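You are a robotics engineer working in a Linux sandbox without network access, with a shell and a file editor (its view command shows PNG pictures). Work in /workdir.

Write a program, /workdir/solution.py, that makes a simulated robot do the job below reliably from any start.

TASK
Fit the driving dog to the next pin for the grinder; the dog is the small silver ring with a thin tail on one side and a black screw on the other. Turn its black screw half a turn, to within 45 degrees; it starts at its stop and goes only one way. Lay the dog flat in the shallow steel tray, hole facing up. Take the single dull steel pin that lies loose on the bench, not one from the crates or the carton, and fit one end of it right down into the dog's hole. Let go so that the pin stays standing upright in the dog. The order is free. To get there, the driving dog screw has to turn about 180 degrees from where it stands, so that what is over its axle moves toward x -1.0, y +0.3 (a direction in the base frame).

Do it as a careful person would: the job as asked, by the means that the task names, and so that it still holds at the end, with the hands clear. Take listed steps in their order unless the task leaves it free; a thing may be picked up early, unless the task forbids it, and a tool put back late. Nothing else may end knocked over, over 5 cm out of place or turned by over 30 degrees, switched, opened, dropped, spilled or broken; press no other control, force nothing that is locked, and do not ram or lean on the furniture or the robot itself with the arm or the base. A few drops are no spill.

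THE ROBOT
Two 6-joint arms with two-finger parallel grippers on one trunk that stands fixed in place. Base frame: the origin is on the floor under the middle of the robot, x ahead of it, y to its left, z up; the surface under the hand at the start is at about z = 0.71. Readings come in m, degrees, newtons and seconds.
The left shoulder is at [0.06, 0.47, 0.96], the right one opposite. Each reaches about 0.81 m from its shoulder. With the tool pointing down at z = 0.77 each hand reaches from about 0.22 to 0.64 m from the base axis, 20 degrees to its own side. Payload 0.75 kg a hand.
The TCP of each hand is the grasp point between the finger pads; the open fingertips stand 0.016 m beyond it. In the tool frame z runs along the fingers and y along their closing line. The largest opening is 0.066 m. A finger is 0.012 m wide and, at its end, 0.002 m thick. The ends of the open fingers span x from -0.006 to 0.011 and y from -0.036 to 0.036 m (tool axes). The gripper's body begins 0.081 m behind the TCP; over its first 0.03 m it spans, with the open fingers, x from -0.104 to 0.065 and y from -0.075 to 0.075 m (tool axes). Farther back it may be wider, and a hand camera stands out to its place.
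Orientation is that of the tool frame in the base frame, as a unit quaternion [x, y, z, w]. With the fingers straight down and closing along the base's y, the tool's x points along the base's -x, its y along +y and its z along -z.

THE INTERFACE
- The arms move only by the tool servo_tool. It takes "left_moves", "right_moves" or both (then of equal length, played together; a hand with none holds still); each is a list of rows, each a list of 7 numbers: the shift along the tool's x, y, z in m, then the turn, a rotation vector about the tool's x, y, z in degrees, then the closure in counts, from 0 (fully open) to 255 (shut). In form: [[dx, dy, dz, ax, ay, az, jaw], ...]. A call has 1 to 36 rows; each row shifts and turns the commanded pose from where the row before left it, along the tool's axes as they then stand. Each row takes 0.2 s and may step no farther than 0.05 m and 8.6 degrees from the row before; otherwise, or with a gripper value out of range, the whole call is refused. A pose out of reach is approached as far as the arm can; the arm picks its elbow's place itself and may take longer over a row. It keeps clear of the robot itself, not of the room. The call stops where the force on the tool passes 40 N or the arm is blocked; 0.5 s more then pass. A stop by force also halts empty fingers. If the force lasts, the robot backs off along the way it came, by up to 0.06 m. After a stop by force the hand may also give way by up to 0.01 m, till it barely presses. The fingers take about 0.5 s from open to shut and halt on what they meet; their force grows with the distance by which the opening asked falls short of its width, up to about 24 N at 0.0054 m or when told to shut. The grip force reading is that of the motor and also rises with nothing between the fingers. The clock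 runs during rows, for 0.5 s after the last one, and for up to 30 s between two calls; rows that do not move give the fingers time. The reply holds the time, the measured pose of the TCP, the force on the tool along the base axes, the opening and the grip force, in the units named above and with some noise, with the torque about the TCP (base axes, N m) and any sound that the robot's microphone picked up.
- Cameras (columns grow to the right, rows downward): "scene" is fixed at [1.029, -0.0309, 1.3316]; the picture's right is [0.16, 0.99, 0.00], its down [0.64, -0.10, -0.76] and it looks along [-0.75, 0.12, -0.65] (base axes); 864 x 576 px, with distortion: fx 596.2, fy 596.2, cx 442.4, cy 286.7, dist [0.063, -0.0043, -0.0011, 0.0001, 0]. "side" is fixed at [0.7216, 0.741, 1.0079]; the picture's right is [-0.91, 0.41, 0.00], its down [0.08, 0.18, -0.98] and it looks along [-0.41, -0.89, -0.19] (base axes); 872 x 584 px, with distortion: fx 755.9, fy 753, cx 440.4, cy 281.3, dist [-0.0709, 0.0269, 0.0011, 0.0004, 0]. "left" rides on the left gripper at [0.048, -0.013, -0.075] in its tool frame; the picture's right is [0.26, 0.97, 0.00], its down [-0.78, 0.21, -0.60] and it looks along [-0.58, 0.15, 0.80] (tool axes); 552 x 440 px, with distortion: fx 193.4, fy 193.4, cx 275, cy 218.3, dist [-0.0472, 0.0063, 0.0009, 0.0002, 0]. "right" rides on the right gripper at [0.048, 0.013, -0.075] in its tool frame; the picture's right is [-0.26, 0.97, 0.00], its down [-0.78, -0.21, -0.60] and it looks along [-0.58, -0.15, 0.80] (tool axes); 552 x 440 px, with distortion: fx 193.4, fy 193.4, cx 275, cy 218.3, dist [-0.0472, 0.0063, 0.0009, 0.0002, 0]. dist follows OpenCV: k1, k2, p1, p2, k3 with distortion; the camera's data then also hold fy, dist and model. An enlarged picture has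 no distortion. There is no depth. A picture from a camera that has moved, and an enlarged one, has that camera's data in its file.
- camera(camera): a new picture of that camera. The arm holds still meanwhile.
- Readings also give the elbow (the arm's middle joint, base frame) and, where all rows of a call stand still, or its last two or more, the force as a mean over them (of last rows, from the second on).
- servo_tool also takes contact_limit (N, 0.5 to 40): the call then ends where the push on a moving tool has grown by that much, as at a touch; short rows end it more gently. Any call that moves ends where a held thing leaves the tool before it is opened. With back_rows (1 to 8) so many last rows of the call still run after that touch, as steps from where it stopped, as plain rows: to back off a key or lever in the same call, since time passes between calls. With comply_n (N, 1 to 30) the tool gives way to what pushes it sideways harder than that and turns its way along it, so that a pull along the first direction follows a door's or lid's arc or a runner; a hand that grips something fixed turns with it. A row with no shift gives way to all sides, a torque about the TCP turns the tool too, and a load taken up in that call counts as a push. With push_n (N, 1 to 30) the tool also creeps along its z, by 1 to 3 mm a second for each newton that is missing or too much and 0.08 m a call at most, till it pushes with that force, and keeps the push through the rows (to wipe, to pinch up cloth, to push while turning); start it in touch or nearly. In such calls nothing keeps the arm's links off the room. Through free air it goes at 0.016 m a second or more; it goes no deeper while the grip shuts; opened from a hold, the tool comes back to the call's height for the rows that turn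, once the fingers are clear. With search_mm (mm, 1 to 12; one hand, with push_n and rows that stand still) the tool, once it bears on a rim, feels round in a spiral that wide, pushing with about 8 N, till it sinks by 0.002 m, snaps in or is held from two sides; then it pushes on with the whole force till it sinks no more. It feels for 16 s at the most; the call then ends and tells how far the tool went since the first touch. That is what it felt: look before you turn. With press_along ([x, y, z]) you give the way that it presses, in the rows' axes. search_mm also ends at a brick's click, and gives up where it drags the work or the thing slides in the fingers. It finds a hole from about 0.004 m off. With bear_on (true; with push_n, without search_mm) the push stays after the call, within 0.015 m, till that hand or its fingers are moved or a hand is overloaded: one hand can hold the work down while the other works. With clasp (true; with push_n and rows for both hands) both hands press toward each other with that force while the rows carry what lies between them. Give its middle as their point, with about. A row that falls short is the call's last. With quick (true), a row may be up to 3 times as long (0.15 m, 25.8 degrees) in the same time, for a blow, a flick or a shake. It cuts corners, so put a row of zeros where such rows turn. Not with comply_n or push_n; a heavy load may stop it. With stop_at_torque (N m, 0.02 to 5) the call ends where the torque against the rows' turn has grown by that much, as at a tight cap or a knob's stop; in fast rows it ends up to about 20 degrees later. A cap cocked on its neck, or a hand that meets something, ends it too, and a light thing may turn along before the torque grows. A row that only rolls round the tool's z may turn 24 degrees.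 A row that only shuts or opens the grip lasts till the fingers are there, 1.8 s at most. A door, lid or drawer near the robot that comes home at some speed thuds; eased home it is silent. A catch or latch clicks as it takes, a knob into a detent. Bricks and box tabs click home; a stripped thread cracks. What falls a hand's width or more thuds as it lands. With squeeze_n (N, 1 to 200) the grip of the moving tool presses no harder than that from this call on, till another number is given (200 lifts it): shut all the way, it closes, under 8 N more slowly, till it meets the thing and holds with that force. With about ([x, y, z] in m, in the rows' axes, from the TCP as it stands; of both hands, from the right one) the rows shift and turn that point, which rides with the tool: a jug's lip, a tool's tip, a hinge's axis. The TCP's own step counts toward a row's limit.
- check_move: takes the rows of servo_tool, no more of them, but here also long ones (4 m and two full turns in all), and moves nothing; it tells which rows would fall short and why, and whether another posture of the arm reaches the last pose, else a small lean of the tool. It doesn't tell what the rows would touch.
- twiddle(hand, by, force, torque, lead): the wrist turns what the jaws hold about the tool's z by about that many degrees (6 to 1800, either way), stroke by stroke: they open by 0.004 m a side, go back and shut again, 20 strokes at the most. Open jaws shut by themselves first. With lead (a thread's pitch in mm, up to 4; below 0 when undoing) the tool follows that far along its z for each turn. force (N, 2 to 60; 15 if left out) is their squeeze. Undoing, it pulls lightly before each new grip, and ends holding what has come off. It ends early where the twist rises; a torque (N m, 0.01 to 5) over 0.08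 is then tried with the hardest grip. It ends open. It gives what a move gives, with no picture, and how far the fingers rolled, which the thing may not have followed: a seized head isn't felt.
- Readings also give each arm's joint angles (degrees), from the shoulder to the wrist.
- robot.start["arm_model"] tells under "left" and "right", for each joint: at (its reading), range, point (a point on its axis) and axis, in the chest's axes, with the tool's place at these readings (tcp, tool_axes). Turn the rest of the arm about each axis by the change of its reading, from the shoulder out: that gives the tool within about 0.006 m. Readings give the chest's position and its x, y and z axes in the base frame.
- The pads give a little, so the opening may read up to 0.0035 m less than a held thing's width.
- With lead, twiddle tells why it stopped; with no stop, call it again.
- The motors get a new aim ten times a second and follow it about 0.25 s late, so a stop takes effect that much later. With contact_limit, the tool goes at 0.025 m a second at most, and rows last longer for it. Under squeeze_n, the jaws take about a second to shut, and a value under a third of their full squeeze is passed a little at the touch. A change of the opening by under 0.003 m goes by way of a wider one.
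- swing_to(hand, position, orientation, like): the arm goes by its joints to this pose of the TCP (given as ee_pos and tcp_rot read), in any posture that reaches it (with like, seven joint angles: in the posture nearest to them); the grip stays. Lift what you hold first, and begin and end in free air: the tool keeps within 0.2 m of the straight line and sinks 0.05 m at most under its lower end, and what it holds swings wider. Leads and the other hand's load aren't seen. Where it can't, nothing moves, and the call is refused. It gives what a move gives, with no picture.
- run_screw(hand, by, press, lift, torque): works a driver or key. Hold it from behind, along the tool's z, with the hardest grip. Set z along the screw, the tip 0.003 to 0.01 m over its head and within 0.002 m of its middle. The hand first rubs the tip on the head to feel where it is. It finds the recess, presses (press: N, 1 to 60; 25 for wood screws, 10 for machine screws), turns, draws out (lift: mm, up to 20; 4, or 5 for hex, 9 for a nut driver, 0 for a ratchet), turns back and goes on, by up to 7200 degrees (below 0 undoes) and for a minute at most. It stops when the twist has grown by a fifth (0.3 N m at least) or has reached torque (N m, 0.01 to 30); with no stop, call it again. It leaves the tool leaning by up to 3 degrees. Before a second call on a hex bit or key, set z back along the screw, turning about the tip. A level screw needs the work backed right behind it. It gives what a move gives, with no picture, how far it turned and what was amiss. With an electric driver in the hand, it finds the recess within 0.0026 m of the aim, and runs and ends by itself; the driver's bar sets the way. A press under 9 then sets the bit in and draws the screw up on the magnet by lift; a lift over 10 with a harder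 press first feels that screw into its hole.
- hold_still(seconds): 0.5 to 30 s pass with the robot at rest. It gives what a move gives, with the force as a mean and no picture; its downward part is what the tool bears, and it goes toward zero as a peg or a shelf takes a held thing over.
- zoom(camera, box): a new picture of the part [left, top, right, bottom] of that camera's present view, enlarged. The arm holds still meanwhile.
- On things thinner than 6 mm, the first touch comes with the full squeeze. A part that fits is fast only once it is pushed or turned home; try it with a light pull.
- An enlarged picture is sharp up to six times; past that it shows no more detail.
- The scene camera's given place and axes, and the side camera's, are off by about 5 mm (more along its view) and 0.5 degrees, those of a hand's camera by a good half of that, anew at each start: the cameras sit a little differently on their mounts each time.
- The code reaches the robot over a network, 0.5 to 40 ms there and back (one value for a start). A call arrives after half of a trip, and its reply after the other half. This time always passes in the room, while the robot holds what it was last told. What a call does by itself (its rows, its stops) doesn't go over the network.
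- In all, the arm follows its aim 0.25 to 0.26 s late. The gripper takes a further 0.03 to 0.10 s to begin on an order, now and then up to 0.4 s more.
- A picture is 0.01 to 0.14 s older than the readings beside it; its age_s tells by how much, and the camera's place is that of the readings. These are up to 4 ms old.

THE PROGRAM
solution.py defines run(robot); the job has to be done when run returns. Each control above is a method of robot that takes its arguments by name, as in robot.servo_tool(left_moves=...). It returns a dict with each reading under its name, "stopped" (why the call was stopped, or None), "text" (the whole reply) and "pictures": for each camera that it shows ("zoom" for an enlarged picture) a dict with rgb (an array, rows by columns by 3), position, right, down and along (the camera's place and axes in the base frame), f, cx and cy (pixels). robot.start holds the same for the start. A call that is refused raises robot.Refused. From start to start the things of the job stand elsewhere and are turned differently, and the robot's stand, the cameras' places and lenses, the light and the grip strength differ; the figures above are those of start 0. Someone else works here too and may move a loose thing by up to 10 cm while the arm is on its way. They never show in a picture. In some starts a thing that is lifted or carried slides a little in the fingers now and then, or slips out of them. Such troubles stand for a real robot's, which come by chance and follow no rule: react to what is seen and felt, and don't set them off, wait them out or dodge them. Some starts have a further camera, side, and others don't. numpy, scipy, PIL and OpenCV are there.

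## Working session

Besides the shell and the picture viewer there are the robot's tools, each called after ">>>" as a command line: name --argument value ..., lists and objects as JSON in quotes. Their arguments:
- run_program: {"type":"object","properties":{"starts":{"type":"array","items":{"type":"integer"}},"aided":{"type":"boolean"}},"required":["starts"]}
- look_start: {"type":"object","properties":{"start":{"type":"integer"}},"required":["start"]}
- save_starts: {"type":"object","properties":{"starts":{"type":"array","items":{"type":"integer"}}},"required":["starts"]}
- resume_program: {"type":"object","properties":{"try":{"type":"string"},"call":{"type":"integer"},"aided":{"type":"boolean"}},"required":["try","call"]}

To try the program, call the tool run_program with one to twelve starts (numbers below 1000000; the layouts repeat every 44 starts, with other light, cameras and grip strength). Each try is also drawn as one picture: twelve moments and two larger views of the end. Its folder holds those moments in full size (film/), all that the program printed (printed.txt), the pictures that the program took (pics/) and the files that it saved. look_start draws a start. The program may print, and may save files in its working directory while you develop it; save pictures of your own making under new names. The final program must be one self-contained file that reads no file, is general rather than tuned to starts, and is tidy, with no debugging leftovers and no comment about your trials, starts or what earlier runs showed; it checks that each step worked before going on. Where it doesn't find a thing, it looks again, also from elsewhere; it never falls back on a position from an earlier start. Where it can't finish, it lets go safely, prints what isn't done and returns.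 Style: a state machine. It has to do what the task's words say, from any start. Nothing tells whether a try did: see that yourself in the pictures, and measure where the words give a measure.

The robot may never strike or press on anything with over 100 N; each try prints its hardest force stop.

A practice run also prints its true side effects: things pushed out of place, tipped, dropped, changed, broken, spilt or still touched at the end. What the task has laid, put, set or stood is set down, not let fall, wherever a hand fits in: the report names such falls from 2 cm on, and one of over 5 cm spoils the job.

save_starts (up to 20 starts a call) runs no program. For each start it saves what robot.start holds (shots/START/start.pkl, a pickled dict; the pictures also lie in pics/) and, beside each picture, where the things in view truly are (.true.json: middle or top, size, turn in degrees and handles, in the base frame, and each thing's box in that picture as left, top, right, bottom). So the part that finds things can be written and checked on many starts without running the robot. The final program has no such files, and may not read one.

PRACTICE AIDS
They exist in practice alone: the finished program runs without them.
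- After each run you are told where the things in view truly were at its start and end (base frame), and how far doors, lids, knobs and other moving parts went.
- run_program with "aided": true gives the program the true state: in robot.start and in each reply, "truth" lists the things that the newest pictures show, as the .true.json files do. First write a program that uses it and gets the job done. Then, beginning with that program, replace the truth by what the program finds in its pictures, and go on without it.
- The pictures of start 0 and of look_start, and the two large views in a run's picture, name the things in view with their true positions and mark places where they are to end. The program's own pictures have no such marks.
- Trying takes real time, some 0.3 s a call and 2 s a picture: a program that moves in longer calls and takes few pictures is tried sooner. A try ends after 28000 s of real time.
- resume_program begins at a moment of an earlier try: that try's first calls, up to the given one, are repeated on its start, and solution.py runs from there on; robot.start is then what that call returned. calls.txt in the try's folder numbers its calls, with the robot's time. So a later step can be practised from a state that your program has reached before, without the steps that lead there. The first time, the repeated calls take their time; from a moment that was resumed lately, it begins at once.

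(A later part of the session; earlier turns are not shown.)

```bash
cd /workdir/dev; cat eyes.py; cat devtools.py; cat build.py; cat ../lg.sh
```

```text
from arm import *

# --------------------------------------------------------------------------- looking


class World:
    """A Kalman filter over the joints' biases, the scene camera's error, the bench's height and what rests on it."""

    SLOTS = {"left": slice(0, 6), "right": slice(6, 12), "scene": slice(12, 18), "bench": slice(18, 19),
             DOG: slice(19, 22), PIN: slice(22, 25), TRAY: slice(25, 28)}
    JOINT_DOUBT = [1.5, 0.8, 1.2, 2.5, 2.0, 2.5]

    def __init__(self, arms, scene):
        self.arms, self.scene = arms, scene.frame
        self.doubt = np.diag(np.array(self.JOINT_DOUBT * 2 + [9] * 3 + [0.6] * 3 + [2] + [300] * 9) ** 2)
        self.bench = BENCH
        self.resting, self.vacated, self.bins = {}, [], red_bins(scene)
        for side, arm in arms.items():
            H = np.zeros((3, len(self.doubt)))
            H[:, self.SLOTS[side]] = arm.chain.jacobian(arm.joints)[:3]
            self.absorb(H, np.zeros(3), 36 * np.eye(3))

    @property
    def hole(self):
        return apply(self.resting[DOG], DOG.REST * EZ)

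    def camera(self, name):
        return self.scene if name == "scene" else self.arms[name].pose @ self.arms[name].mount

    def boxes(self, *without):
        return [box.moved(T) for model, T in self.resting.items() if model not in without for box in model.boxes]

    def beyond_known(self, points):
        """How far points lie outside the part of the bench that the things have shown to be there."""
        known = np.vstack(self.vacated + [apply(T, model.bounds) for model, T in self.resting.items()])
        sides = ConvexHull(known[:, :2]).equations
        return (points[..., :2] @ sides[:, :2].T + sides[:, 2]).max(axis=-1)

    def in_tray(self, points, slack=0.0):
        return TRAY in self.resting and TRAY.depth_inside(apply(inv(self.resting[TRAY]), points)).min() > -slack

    def lying(self, model, T):
        """The pose of a thing lying flat beneath a given one."""
        floor = TRAY.FLOOR if model is not TRAY and self.in_tray(T[:3, 3]) else 0
        return flat(T[0, 3], T[1, 3], self.bench + floor + model.REST, heading(T[:3, 0]))

    def assume(self, model, T, doubt=300):
        slot = self.SLOTS[model]
        self.doubt[slot], self.doubt[:, slot] = 0, 0
        self.doubt[slot, slot] = doubt ** 2 * np.eye(3)
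        self.resting[model] = T

    def forget(self, model):
        self.resting.pop(model, None)

    def absorb(self, H, miss, noise):
        gain = self.doubt @ H.T @ np.linalg.inv(H @ self.doubt @ H.T + noise)
        keep = np.eye(len(gain)) - gain @ H
        self.doubt = keep @ self.doubt @ keep.T + gain @ noise @ gain.T
        change = {name: (gain @ miss)[slot] for name, slot in self.SLOTS.items()}
        for side, arm in self.arms.items():
            arm.chain.bias += change[side]
        self.scene = pose(change["scene"][:3] / 1000) @ turn(change["scene"][3:], self.scene[:3, 3]) @ self.scene
        self.bench += change["bench"][0] / 1000
        for model, T in self.resting.items():
            x, y, yaw = change[model]
            self.resting[model] = pose(np.array([x, y, change["bench"][0]]) / 1000) @ T @ turn(yaw * EZ)

    def leverage(self, camera, model, place):
        """How the filter's unknowns show in a camera's sighting of a thing."""
        H = np.zeros((6, len(self.doubt)))
        if camera == "scene":
            lever = np.radians(np.cross(np.eye(3), 1000 * (place - self.scene[:3, 3])).T)
            H[:, self.SLOTS[camera]] = np.block([[np.eye(3), lever], [np.zeros((3, 3)), np.eye(3)]])
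        else:
            H[:, self.SLOTS[camera]] = self.arms[camera].chain.jacobian(self.arms[camera].joints, place)
        H[[0, 1, 5], self.SLOTS[model]] = -np.eye(3)
        H[2, self.SLOTS["bench"]] = -1
        return H

    def scatter(self, camera, model):
        """By how many millimetres and degrees a camera may see a resting thing off its believed pose."""
        H = self.leverage(camera, model, self.resting[model][:3, 3])
        spread = np.sqrt(np.diag(H @ self.doubt @ H.T))
        return 3 + spread[:3].max(), 0.5 + spread[3:5].max()

    def sight(self, camera, model, fit):
        """Take in a sighting of a thing that lies flat. False, and nothing changes, if it can't be lying so."""
        ray = 1000 * (fit.pose - self.camera(camera))[:3, 3]
        noise = 4 * fit.covariance + np.diag([0.8] * 3 + [0.4] * 3) ** 2
        noise[:3, :3] += 0.008 ** 2 * np.outer(ray, ray)
        if model is PIN:
            noise[3:, 3:] += 1e4 * np.outer(fit.pose[:3, 0], fit.pose[:3, 0])
        H = self.leverage(camera, model, fit.pose[:3, 3])
        record(self, camera, model, fit)
        before = self.doubt.copy(), dict(self.resting)
        for moved in (False, True)[model not in self.resting:]:
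            if moved:
                self.assume(model, self.lying(model, fit.pose))
            miss = offset(fit.pose, self.resting[model])
            surprise = miss @ np.linalg.solve(H @ self.doubt @ H.T + noise, miss)
            trace("      sight", camera, model.name, miss, round(surprise, 1))
            if surprise < 30:
                self.absorb(H, miss, noise)
                return True
        self.doubt, self.resting = before
        return False


class Eyes:
    """Takes pictures and finds the things in them."""

    def __init__(self, robot, arms, world):
        self.robot, self.arms, self.world = robot, arms, world
        self.wide = {name: View.of(robot.start["pictures"][name]) for name in ("scene", "left", "right")}

    def screens(self, *without):
        fingers = [solid.moved(arm.pose) for arm in self.arms.values() for solid in Fingers(arm.opening).solids]
        loads = [box.moved(arm.held) for arm in self.arms.values() if arm.load and arm.load not in without
                 for box in arm.load.boxes]
        return [solid.grown(0.0008) for solid in fingers + loads + self.world.boxes(*without)]

    def covers(self, camera, points):
        """The share of some points that lie in a camera's field."""
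        wide = self.wide[camera]
        wide.frame = self.world.camera(camera)
        return wide.holds(wide.project(points)).mean()

    def zoom(self, camera, points, margin):
        """An enlarged picture of some points with a margin (m) round them."""
        wide = self.wide[camera]
        wide.frame = self.world.camera(camera)
        pixels = wide.project(points)
        pad = margin * wide.focus / max((points.mean(axis=0) - wide.eye) @ wide.frame[:3, 2], 0.03)
        low, high = np.clip([pixels.min(axis=0) - pad, pixels.max(axis=0) + pad], 0, wide.size)
        size = wide.size * np.clip(((high - low) / wide.size).max(), 1 / 7, 0.99)
        low = np.clip((low + high - size) / 2, 0, wide.size - size)
        reply = self.robot.zoom(camera=camera, box=[int(v) for v in (*low, *(low + size))])
        view = View.of(reply["pictures"]["zoom"])
        view.frame = wide.frame
        return view

    def fit_mount(self, arm):
        """Place a hand's camera by the fingertips in its picture."""
        fingers = Fingers(arm.opening)
        view = self.zoom(arm.side, apply(arm.pose, fingers.bounds), 0.012)
        fit = locate(view, fingers, arm.pose, (3, 3, 3, 0.3, 0.3, 0.3), 0.01)
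        show("fingers", view, fingers, arm.pose, fit)
        if fit.quality > 0.5:
            arm.mount = inv(fit.pose) @ view.frame
        return fit.quality > 0.5

    def examine(self, camera, model, guess, millimetres, degrees, any_yaw=False):
        """The fit of a thing near a guess in an enlarged picture, or None if it doesn't show there."""
        if self.covers(camera, apply(guess, model.bounds)) < 0.4:
            return None
        reach = 0.012 + 0.002 * millimetres
        view = self.zoom(camera, apply(guess, model.bounds), reach)
        view.screens = self.screens(model)
        spread = [millimetres] * 3 + [0.01 if model is PIN else degrees, degrees, 3 if model in self.world.resting or any_yaw else degrees]
        fit = locate(view, model, guess, spread, reach, yaws=range(0, 360, 12) if any_yaw else (0,))
        if model is PIN:
            fit = fit._replace(quality=fit.quality - 0.7 * refine(view, Overrun(), fit.pose, fit.pose, [0.01] * 6, [0.8]).quality)
        show(f"{camera} {model.name}", view, model, guess, fit)
        return fit if fit.quality > model.SURE and fit.seen > 0.3 else None

    def look(self, camera, model):
        """Whether a thing lies about where it is believed to; the sighting is taken in."""
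        fit = self.examine(camera, model, self.world.resting[model], *self.world.scatter(camera, model), model is DOG)
        return bool(fit) and self.world.sight(camera, model, fit)

    def find(self, camera, models):
        """Search all of the bench that a camera shows."""
        view = View.of(self.robot.camera(camera=camera)["pictures"][camera])
        millimetres, degrees = (14, 0.8) if camera == "scene" else (10, 2.5)
        for model in models:
            view.frame, view.screens = self.world.camera(camera), self.screens(model)
            fits = []
            for score, guess in candidates(view, model):
                trace("   candidate", model.name, round(score, 2), guess[:3, 3] * 1000, heading(guess[:3, 0]))
                if fit := self.examine(camera, model, guess, millimetres, degrees, model is DOG):
                    fits.append(fit)
                    if fit.quality > model.SURE + 0.15 and fit.seen > 0.8:
                        break
            for fit in sorted(fits, key=lambda fit: -fit.quality * fit.seen):
                if fit.seen > 0.6 and self.world.sight(camera, model, fit):
                    break

    def gauge(self, pin, end):
        """Where one end of the upright pin is from the dog's hole, and the pin's axis, by all cameras that show both."""
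        dog, hole = self.world.resting[DOG], self.world.hole
        expected = apply(pin, end * EX) - hole
        normals, values, errors = list(np.eye(3)), list(expected), [0.01, 0.01, 0.003]
        planes = [0.03 * pin[:3, 1], 0.03 * pin[:3, 2]]
        for camera in self.wide:
            points = np.vstack([apply(dog, DOG.bounds), apply(pin, np.outer((0.03, end), EX))])
            if self.covers(camera, np.array([hole, hole + expected])) < 1:
                continue
            view = self.zoom(camera, points, 0.012)
            view.screens = self.screens(PIN)
            stick = locate(view, PIN, pin, (5, 5, 5, 0.01, 2, 2), 0.015)
            show(camera + " stick", view, PIN, pin, stick)
            view.screens = self.screens(PIN, DOG) + [PIN.solids[0].grown(0.0005).moved(stick.pose)]
            ring = locate(view, DOG, dog, (5, 5, 5, 1, 1, 5), 0.015)
            show(camera + " ring", view, DOG, dog, ring)
            if stick.quality < 0.4 or ring.quality < 0.35 or min(stick.seen, ring.seen) < 0.2:
                continue
            seen = swing(apply(ring.pose, DOG.REST * EZ) - view.eye, hole - view.eye, view.eye) @ stick.pose
            ray = apply(seen, end * EX) - view.eye
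            across = unit(np.cross(seen[:3, 0], ray))
            pixel = np.linalg.norm(ray) / view.focus[0]
            for normal, error in ((across, 0.00005 + 0.4 * pixel), (unit(np.cross(ray, across)), 0.0002 + pixel)):
                normals.append(normal)
                values.append(normal @ (view.eye - hole))
                errors.append(error)
            planes.append(unit(np.cross(stick.pose[:3, 0], stick.pose[:3, 3] - view.eye)))
        if len(planes) < 3:
            return None
        axis = np.linalg.svd(np.array(planes))[2][-1]
        place = consensus(np.array(normals), np.array(values), np.array(errors))
        trace("   gauge", 1000 * place, "expected", 1000 * expected, "residuals", 1000 * (np.array(normals) @ place - values)[3:], "lean", np.degrees(axis[:2] * np.sign(axis[2])), np.degrees(np.array(planes)[2:] @ axis))
        return place, axis * np.sign(axis @ pin[:3, 0])
# development aids; stripped from the final program
import os as _os, pickle as _pickle
np.set_printoptions(precision=2, suppress=True, linewidth=200)
_out = None
_count = [0]


def trace(*a):
    global _out
    if _os.path.basename(_os.getcwd()) == "dev":
        return
    if _out is None:
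        _out = open("out.txt", "w", buffering=1)
    print(*a, file=_out)


def truth_poses(things):
    T = {}
    things = {t["name"] + ("" if "centre" in t else "_top"): t for t in things or []}
    if "driving dog" in things:
        t = things["driving dog"]
        T["dog"] = flat(*t["centre"], t["yaw"]) @ pose((0.0165, 0, 0))
    if "unground steel pin" in things:
        t = things["unground steel pin"]
        T["pin"] = flat(*t["centre"], t["yaw"])
    if "steel tray" in things:
        t = things["steel tray"]
        T["tray"] = flat(*t["centre"][:2], 0.735, t["yaw"])
    return T


def truth_text(things):
    return " ".join(f"{t['name'].split()[-1]}:{t.get('now', '')}" + (f"{t['centre']},y{t['yaw']},t{t['tilt']},{t['foot_top_z'][0]}" if "yaw" in t else "")
                    for t in things or [] if t["name"] in ("driving dog", "driving dog screw", "unground steel pin"))


def show(tag, view, model, guess, fit):
    _count[0] += 1
    _os.makedirs("v", exist_ok=True)
    name = f"v/{_count[0]:03d}_{tag.replace(' ', '_')}"
    trace(f"  [{_count[0]}] {tag} q={fit.quality:.2f} seen={fit.seen:.2f} off", offset(guess, fit.pose).round(1))
    im = (255 * (np.clip(view.image[..., ::-1], 0, 255) / 255.) ** 0.7).astype(np.uint8).copy()
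    for p in view.outline(model, fit.pose)[1]:
        cv2.circle(im, tuple(int(x) for x in np.round(p * 16)), 14, (0, 0, 255), -1, cv2.LINE_AA, 4)
    cv2.imwrite(name + ".jpg", im)
    _pickle.dump(dict(png=cv2.imencode(".png", view.image.astype(np.uint8))[1], frame=view.frame, focus=view.focus, centre=view.centre,
                      lens=view.lens, screens=[s.planes for s in view.screens], guess=guess, fit=tuple(fit),
                      truth=getattr(view, "truth", None)), open(name + ".pkl", "wb"))


def report(job, state):
    r = job.arms["left"].reply
    trace(f"== {state.name} t={r['time']:.0f}", {m.name: (1000 * T[:3, 3]).round().tolist() + [round(heading(T[:3, 0]))] for m, T in job.world.resting.items()},
          [a.opening for a in job.arms.values()], truth_text(r.get("truth")))
    if state.name in ("FINISH", "GIVE_UP"):
        trace("bias", [a.chain.bias for a in job.arms.values()], job.world.bench)


_sights = []


def record(world, camera, model, fit):
    arm = world.arms.get(camera)
    r = world.arms["left"].reply
    _sights.append(dict(camera=camera, model=model.name, rel=inv(world.camera(camera)) @ fit.pose, q=fit.quality, seen=fit.seen, cov=fit.covariance,
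                        joints=arm and arm.joints.copy(), mount=arm and arm.mount.copy(), load=arm and arm.load and arm.load.name,
                        truth=truth_poses(r.get("truth")).get(model.name), n=_count[0]))
    _pickle.dump(_sights, open("sights.pkl", "wb"))
import sys,re
# build.py [final] main_module
final=sys.argv[1]=='final'
mods=['geo','kin','shapes','vision']+([] if final else ['devtools'])+['arm','eyes']+sys.argv[1+final:]
out=''
for m in mods:
    s=open(f'/workdir/dev/{m}.py').read()
    s=re.sub(r'^from \w+ import \*\n','',s,flags=re.M)
    out+=s.strip('\n')+'\n\n\n'
open('/workdir/solution.py','w').write(out.rstrip()+'\n')
open('/workdir/dev/sol.py','w').write(out)
#!/bin/bash
# compact log
sed -E "s/\{'[^}]*\}//; s/screw:[-0-9.]+ //; s/ +/ /g" runs/$1/out.txt | cut -c1-${2:-170}
```

```bash
cd /workdir/dev; cat plan.py; cat kin.py
```

```text
from eyes import *
from itertools import product

# --------------------------------------------------------------------------- planning

Grips = namedtuple("Grips", "poses cost working")
Choice = namedtuple("Choice", "cost index joints")
Pick = namedtuple("Pick", "cost arm model grip working joints")
SPARE = 0.014
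LIFT = 0.04


def grip(model, bearing, tilt, lean=0, along=0.0):
    """The tool's pose on a lying thing, in the thing's frame, with the fingertips just clear of the ground."""
    T = turn(bearing * EZ) @ pose(along * EX) @ turn(lean * EX) @ turn((180 - tilt) * EY) @ pose((-0.0025, 0, -0.009))
    return raised(T, 0.0012 - model.REST - apply(T, Fingers(model.WIDTH).skin())[:, 2].min())


def grip_table(model, working, other):
    """Working grips suit the job's next step; the others serve to shift a thing. Rows end in a cost."""
    rows = working + other
    return Grips(np.array([grip(model, *row[:-1]) for row in rows]), np.array([row[-1] for row in rows]),
                 np.arange(len(rows)) < len(working))


GRIPS = {
    DOG: grip_table(DOG, [(b, t, abs(b) / 30 + abs(t - 40) / 20) for b, t in product(range(-30, 31, 15), (30, 40, 50))],
                    [(end + b, t, abs(b) / 30 + abs(t - 20) / 40)
                     for end, b, t in product((0, 180), range(-30, 31, 15), (-20, 0, 15, 30, 45))]),
    PIN: grip_table(PIN, [(end, t, s, a, (30 + t) / 8 + abs(s) / 6 + 50 * (a + 0.008)) for end, t, s, a in
                          product((0, 180), (-30, -22, -15), range(-16, 17, 8), (-0.008, 0.01, 0.025))],
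                    [(end, t, s, a, abs(t) / 60 + (s / 8) ** 2 + 70 * abs(a)) for end, t, s, a in
                     product((0, 180), (-30, -15, 0, 15, 30, 45), range(-24, 25, 8), (-0.025, 0, 0.025))]),
}


def approach(T):
    """From the first look to the lift: the poses of a pick at T. A thing is put down by the same in reverse."""
    return np.stack([backed(T, 0.08), backed(T, 0.028), T, raised(T, LIFT)], -3)


def on_screw(roll, back=0.0):
    """The tool's pose on the screw's head, in the dog's frame."""
    return pose((0.0405 + back, 0, 0)) @ turn(-90 * EY) @ turn((180 + roll) * EZ) @ pose((-0.0028, 0, 0))


def upright(foot, bearing):
    """The pin standing with its +x end at a point, for a hand that comes along a bearing."""
    return pose(foot + PIN.HALF * EZ) @ turn((bearing + 180) * EZ) @ turn(90 * EY)


def squared(grasp):
    """The pin's pose in the hand, with its +x end on the camera's side and its y across the fingers."""
    x = grasp[:3, 0] * np.sign(grasp[0, 0])
    z = unit(np.cross(EY, x))
    return pose(grasp[:3, 3], np.column_stack([x, np.cross(z, x), z]))


def cheapest(cost, joints):
    if cost.size and np.isfinite(cost.min()):
        index = np.unravel_index(cost.argmin(), cost.shape)
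        return Choice(cost[index], index, joints[index])
    return None


def clearance(points, margins, solids):
    """For each set of points, how far beyond their margins they stay from the boxes."""
    planes = np.array([solid.planes for solid in solids], np.float32).swapaxes(0, 1)
    sets = points.reshape(-1, *points.shape[-2:]).astype(np.float32)
    least = np.empty(len(sets))
    for first in range(0, len(sets), 200):
        part = sets[first:first + 200]
        distance = (planes[..., :3] @ part.reshape(-1, 3).T + planes[..., 3:]).max(axis=0).min(axis=0)
        least[first:first + 200] = (distance.reshape(part.shape[:2]) - margins).min(axis=1)
    return least.reshape(points.shape[:-2])


def nearness(room):
    return np.where(room > 0, 0.01 / (abs(room) + 0.005), np.inf)


class Planner:
    """Chooses among sampled grips, places and ways by reach and clearance. What can't be done costs infinitely."""

    BASE_PLATE = Solid.box((-0.3, 0.175), (-0.62, 0.62), (0.74, 0.84))
    SHIFT_COST = 7

    def __init__(self, arms, world):
        self.arms, self.world = list(arms.values()), world

    def obstacles(self, *without):
        return [self.BASE_PLATE] + self.world.bins + self.world.boxes(*without)

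    def rate(self, arm, courses, opening, solids, headroom=-0.004):
        """The cost of each run of poses, and the joints to begin it with."""
        joints = arm.chain.inverse(courses)
        room = arm.chain.room(joints).min(axis=-2)
        bend = abs(joints[..., 4]).min(axis=-2)
        smooth = abs(np.diff(joints, axis=-3)).max(axis=(-3, -1), initial=0) < 60
        first = joints[..., 0, :, :]
        both = 10 / np.maximum(room, 1) + (12 / np.maximum(bend, 1)) ** 2 + abs(first - arm.joints).sum(axis=-1) / 300
        both[(room < 1.5) | (bend < 5) | ~smooth] = np.inf
        cost = both.min(axis=-1)
        reached = np.isfinite(cost)
        points, margins = arm.body(courses[reached].astype(np.float32), opening)
        grounded = (points[..., 2] - margins).min(axis=(-2, -1)) < self.world.bench + headroom
        cost[reached] += np.where(grounded, np.inf, nearness(clearance(points, margins, solids).min(axis=-1)))
        return cost, np.where((both[..., 0] <= both[..., 1])[..., None], first[..., 0, :], first[..., 1, :])

    def picking(self, arm, model, tools):
        return self.rate(arm, approach(tools), model.WIDTH + SPARE, self.obstacles(model))

    def placing(self, arm, model, tools):
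        return self.rate(arm, approach(tools)[..., ::-1, :, :], model.WIDTH + SPARE, self.obstacles(model))

    def inserting(self, arm, holes, grasps):
        """Cost and joints for each hole, bearing and grasp of the pin; and the bearings."""
        aside = np.arange(-45, 46, 15)
        bearings = heading((holes - arm.chain.shoulder).T)[:, None] + aside
        pins = np.array([[upright(hole, bearing) for bearing in row] for hole, row in zip(holes, bearings)])
        tools = pins[:, :, None] @ np.linalg.inv(grasps)
        seated = raised(tools, -2 * DOG.REST)
        courses = np.stack([raised(tools, 0.03), seated, backed(seated, 0.05)], -3)
        cost, joints = self.rate(arm, courses, PIN.WIDTH + SPARE, self.obstacles(PIN, DOG))
        return cost + abs(aside)[:, None] / 20, joints, bearings

    def pin_grips(self, arm, holes):
        """For each hole, what it costs to fit the pin with each of its working grips."""
        grasps = np.array([squared(inv(T)) for T in GRIPS[PIN].poses[GRIPS[PIN].working]])
        kinds, which = np.unique(grasps[:, 0].round(2), axis=0, return_index=True, return_inverse=True)[1:]
        return self.inserting(arm, holes, grasps[kinds])[0].min(axis=1)[:, which.ravel()]

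    def berths(self):
        """Poses of the dog in the tray, with what the pin will then cost."""
        tray, grips = self.world.resting[TRAY], GRIPS[PIN]
        middles = corners(np.linspace(-0.07, 0.07, 9), np.linspace(-0.036, 0.036, 7), [TRAY.FLOOR + DOG.REST - TRAY.REST])
        onward = []
        for arm in self.arms:
            fetch = (self.picking(arm, PIN, self.world.resting[PIN] @ grips.poses)[0] + grips.cost)[grips.working]
            fetch = np.minimum(fetch, self.SHIFT_COST + 3 + grips.cost[grips.working])
            onward.append((self.pin_grips(arm, apply(tray, middles + DOG.REST * EZ)) + fetch).min(axis=1))
        local = np.array([[flat(*middle, yaw) for yaw in range(0, 360, 15)] for middle in middles])
        cost = nearness(TRAY.depth_inside(apply_each(local, DOG.core)).min(axis=-1) - 0.007)
        cost += (np.min(onward, axis=0) + nearness(TRAY.depth_inside(middles) - DOG.RING))[:, None]
        usable = np.isfinite(cost)
        return tray @ local[usable], cost[usable] - cost.min()

    def onward(self, model):
        """For each arm, the cost of each working grip together with the step that it is taken for."""
        grips = GRIPS[model]
        if model is PIN:
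            steps = [self.pin_grips(arm, self.world.hole[None])[0] for arm in self.arms]
        else:
            poses, cost = self.berths()
            tools = poses[:, None] @ grips.poses[grips.working]
            steps = [(self.placing(arm, DOG, tools)[0] + cost[:, None]).min(axis=0, initial=np.inf) for arm in self.arms]
        return [step + grips.cost[grips.working] for step in steps]

    def spots(self, model, onward):
        """Free poses on the bench, with what it costs to go on from each."""
        grips = GRIPS[model]
        grid = corners(np.arange(0.24, 0.62, 0.035), np.arange(-0.35, 0.36, 0.035), [self.world.bench + model.REST])
        poses = np.array([flat(*place, yaw) for place in grid[self.world.beyond_known(grid) < 0.02]
                          for yaw in range(0, model.period, 20)])
        cores = apply_each(poses, model.core)
        cost = nearness(clearance(cores, 0.015, self.obstacles(model)))
        cost += 100 * np.maximum(self.world.beyond_known(cores).max(axis=-1) + 0.01, 0)
        poses, cost = poses[cost < 6], cost[cost < 6]
        tools = poses[:, None] @ grips.poses[grips.working]
        after = [(self.picking(arm, model, tools)[0] + steps).min(axis=1) for arm, steps in zip(self.arms, onward)]
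        nearer = [30 + 50 * np.linalg.norm(poses[:, :3, 3] - arm.chain.shoulder, axis=1) for arm in self.arms]
        return poses, cost + np.min(after + nearer, axis=0)

    def pick(self, model):
        """The best way to take a thing: for the next step if that is handy, else to shift it first."""
        grips, onward = GRIPS[model], self.onward(model)
        reaches = [self.picking(arm, model, self.world.resting[model] @ grips.poses) for arm in self.arms]
        picks = []
        for arm, (cost, joints), steps in zip(self.arms, reaches, onward):
            if best := cheapest(cost[grips.working] + steps, joints):
                picks.append(Pick(best.cost, arm, model, grips.poses[best.index], True, best.joints))
        if all(pick.cost > 2 * self.SHIFT_COST for pick in picks):
            poses, after = self.spots(model, onward)
            for arm, (cost, joints) in zip(self.arms, reaches):
                handy = np.argsort(cost + grips.cost)[:24]
                rest = self.placing(arm, model, poses[:, None] @ grips.poses[handy])[0] + after[:, None]
                if best := cheapest((cost + grips.cost)[handy] + rest.min(axis=0, initial=np.inf), joints[handy]):
                    picks.append(Pick(best.cost + self.SHIFT_COST, arm, model, grips.poses[handy][best.index], False,
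                                      best.joints))
        if not picks:
            raise Setback(f"no hand can take the {model.name} where it lies")
        return min(picks, key=lambda pick: pick.cost)

    def put(self, arm, poses, cost):
        """The best of some poses to put a load down at, and the joints above it."""
        handling, joints = self.placing(arm, arm.load, poses @ inv(arm.grasp))
        best = cheapest(handling + cost, joints)
        return best and (poses[best.index], best.joints)

    def turning(self, arm, dogs, degrees):
        """Cost and joints of turning the screw for each pose of the dog and each first roll; and those rolls."""
        rolls = np.arange(-130, -49, 20)
        local = np.array([[on_screw(roll + 90, 0.06), on_screw(roll + 45, 0.02)]
                          + [on_screw(roll + s * degrees) for s in np.linspace(0, 1, 5)] for roll in rolls])
        cost, joints = self.rate(arm, dogs[:, None, None] @ local, 0.035, self.obstacles(), 0.003)
        return cost + abs(rolls + 90) / 60, joints, rolls

    def meeting(self, holder, degrees):
        """The holder's joints that offer the screw to the other hand, low over the bench."""
        toward = np.sign(holder.partner.chain.shoulder[1])
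        places = corners(np.arange(0.3, 0.55, 0.06), np.arange(-0.21, 0.22, 0.07), (0.05, 0.07, 0.11))
        attitudes = np.array([turn(toward * yaw * EZ) @ turn(-pitch * EY)
                              for yaw, pitch in product(range(50, 131, 20), (15, 25, 35))])
        dogs = np.vstack([raised(pose(place), self.world.bench) @ attitudes for place in places])
        cost, joints = self.rate(holder, dogs[:, None] @ inv(holder.grasp), DOG.WIDTH, self.obstacles())
        cost += nearness(clearance(apply_each(dogs, DOG.core), 0.012, self.obstacles()))
        cost += 30 * dogs[:, 2, 3] + 30 * np.maximum(self.world.beyond_known(dogs[:, :3, 3]) + 0.03, 0)
        beneath = dogs[:, None, :3, 3] * (1, 1, 0) + self.world.bench * EZ
        cost += 0.03 / np.maximum(clearance(beneath, 0, self.obstacles()), 0.015)
        held = np.isfinite(cost)
        cost[held] += self.turning(holder.partner, dogs[held], degrees)[0].min(axis=1)
        return cheapest(cost, joints)

    def viewpoint(self, arm, target, elevation):
        """Joints from which a hand's camera looks down on a point, from its own side."""
        rows = np.array(list(product(range(-30, 31, 15), (-8, 0, 8), (5, 18, 30), np.arange(0.22, 0.56, 0.04))))
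        bearing = heading(target - arm.chain.shoulder)
        tools = np.array([backed(flat(*target, bearing + aside) @ turn((90 + elevation + steeper) * EY), distance)
                          @ turn(squint * EY) @ pose(-arm.mount[:3, 3]) for aside, steeper, squint, distance in rows])
        keep_off = Solid.box((-0.06, 0.06), (-0.06, 0.06), (0, 0.2)).moved(flat(*target, bearing))
        cost, joints = self.rate(arm, tools[:, None], WIDEST, self.obstacles() + arm.partner.boxes() + [keep_off], 0.06)
        return cheapest(cost + abs(rows) @ (0.02, 0.03, 0, 5), joints)

    def route(self, arm, goal):
        """Joint stations to a goal that keep clear of everything and lead the tool the straightest way."""
        solids = self.obstacles() + arm.partner.boxes()
        shares = (1 - np.cos(np.linspace(0, np.pi, int(abs(goal - arm.joints).max() / 6) + 8))) / 2
        plain = arm.joints + np.outer(shares, goal - arm.joints)
        swung = np.array([arm.chain.forward(q)[:3, 3] for q in plain])
        straight = swung[0] + np.outer(shares, swung[-1] - swung[0])
        arch = np.outer(np.sqrt(4 * shares * (1 - shares)), EZ)
        ways = [straight + slack * (swung - straight) + height * arch
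                for slack, height in product((0, 0.5, 1), (0, 0.025, 0.05, 0.09, 0.15, 0.25))]
        for way in sorted(ways, key=lambda way: np.linalg.norm(way - straight, axis=1).max()):
            stations = np.array([arm.chain.carry(place, q) for place, q in zip(way, plain)])
            checked = np.insert(stations, range(1, len(stations)), (stations[1:] + stations[:-1]) / 2, axis=0)
            points, margins = arm.body(np.array([arm.chain.forward(q) for q in checked]), arm.opening, laden=True)
            rooms = (clearance(points, margins, solids), (points[..., 2] - margins).min(axis=1) - self.world.bench,
                     arm.chain.room(checked) / 100)
            if all(room.min() > min(0.02, room[0], room[-1]) - 0.003 for room in rooms):
                return stations[1:]
        raise Setback(f"no clear way for the {arm.side} arm")
from geo import *
import math

# --------------------------------------------------------------------------- kinematics


class Chain:
    """One arm: waist, shoulder, elbow and a three-axis wrist. The bias is what the joints truly add to their readings."""

    TOOL = np.array([[0., 0, 1], [0, 1, 0], [-1, 0, 0]])
    MOVING = [0, 1, 3, 4, 5, 6]

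    def __init__(self, model, chest):
        point = np.array(model["point"]) + chest
        upper = point[3] - point[1]
        self.shoulder = point[1]
        self.upper = np.linalg.norm(upper)
        self.crook = angle(upper, EZ) * np.sign(np.cross(EZ, upper) @ model["axis"][1]) - model["at"][1]
        self.fore = np.linalg.norm(point[5] - point[3])
        self.hand = np.linalg.norm(np.array(model["tcp"]) + chest - point[5])
        mirror = np.sign(model["axis"][0][2])
        self.sign = np.array([mirror, 1, 1, mirror, 1, mirror])
        self.low, self.high = np.array(model["range"])[self.MOVING].T
        self.bias = np.zeros(6)

    def frames(self, joints):
        """The tool's pose, and each joint's place and axis."""
        q = (joints + self.bias) * self.sign + (0, self.crook - 90, -self.crook, 0, 0, 0)
        R, place, places, axes = np.eye(3), self.shoulder, [], []
        for value, axis, link in zip(np.radians(q), (EZ, EY, EY, EX, EY, EX), (0, self.upper, self.fore, 0, 0, self.hand)):
            places.append(place)
            axes.append(R @ axis)
            R = R @ cv2.Rodrigues(value * axis)[0]
            place = place + link * R[:, 0]
        return pose(place, R @ self.TOOL), np.array(places), np.array(axes) * self.sign[:, None]

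    def forward(self, joints):
        return self.frames(joints)[0]

    def jacobian(self, joints, point=None):
        """Millimetres and degrees of a point on the tool for a degree of each joint."""
        T, places, axes = self.frames(joints)
        levers = (T[:3, 3] if point is None else point) - places
        return np.vstack([1000 * np.radians(np.cross(axes, levers).T), axes.T])

    def inverse(self, T):
        """Both wrist postures for each tool pose, whatever the joints' ranges; too far a pose gets a straight elbow."""
        x, y, z = np.moveaxis(T[..., :3, 3] - self.hand * T[..., :3, 2] - self.shoulder, -1, 0)
        span = np.sqrt(x * x + y * y + z * z)
        cosine = np.clip((span ** 2 - self.upper ** 2 - self.fore ** 2) / (2 * self.upper * self.fore), -1, 1)
        waist, bend = np.arctan2(y, x), np.arccos(cosine)
        lean = np.arccos(z / span) - np.arctan2(self.fore * np.sin(bend), self.upper + self.fore * cosine)
        cw, sw, cf, sf = np.cos(waist), np.sin(waist), np.cos(lean + bend), np.sin(lean + bend)
        forearm = np.array([[cw * sf, sw * sf, cf], [-sw, cw, 0 * cw], [-cw * cf, -sw * cf, sf]])
        W = np.einsum("ij...,...jk->ik...", forearm, T[..., :3, :3] @ self.TOOL.T)
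        wrist = [np.arctan2(W[1, 0], -W[2, 0]), np.arccos(np.clip(W[0, 0], -1, 1)), np.arctan2(W[0, 1], W[0, 2])]
        q = np.degrees(np.stack([waist, lean, bend] + wrist, -1)) + (0, -self.crook, self.crook, 0, 0, 0)
        flipped = q * (1, 1, 1, 1, -1, 1) + (0, 0, 0, 180, 0, 180)
        return wrap(np.stack([q, flipped], -2) * self.sign - self.bias)

    def room(self, joints):
        """Degrees left to the nearest end of a range; a nearly straight elbow and a folded wrist count as ends."""
        ends = np.minimum(joints - self.low, self.high - joints).min(axis=-1)
        return np.min([ends, (joints[..., 2] - self.crook - 8) / 3, 102 - abs(joints[..., 4])], axis=0)

    def follow(self, T, joints):
        """The joints near the given ones that come closest to a pose."""
        q = joints.copy()
        for _ in range(12):
            miss, J = offset(self.forward(q), T), self.jacobian(q)
            step = np.linalg.solve(J.T @ J + 0.002 * np.eye(6), J.T @ miss + 0.002 * (joints - q))
            q = q + step * min(1, 12 / max(abs(step).max(), 1e-9))
            if abs(step).max() < 0.005:
                break
        return q

    def carry(self, place, joints):
        """The joints that bring the tool toward a place while the wrist stays as it is."""
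        q = joints.copy()
        for _ in range(6):
            miss, J = 1000 * (place - self.forward(q)[:3, 3]), self.jacobian(q)[:3, :3]
            step = np.linalg.solve(J.T @ J + 0.3 * np.eye(3), J.T @ miss)
            q[:3] += step * min(1, 20 / max(abs(step).max(), 1e-9))
            q[2] = max(q[2], min(joints[2], self.crook + 20))
            if abs(step).max() < 0.2:
                break
        return q
```

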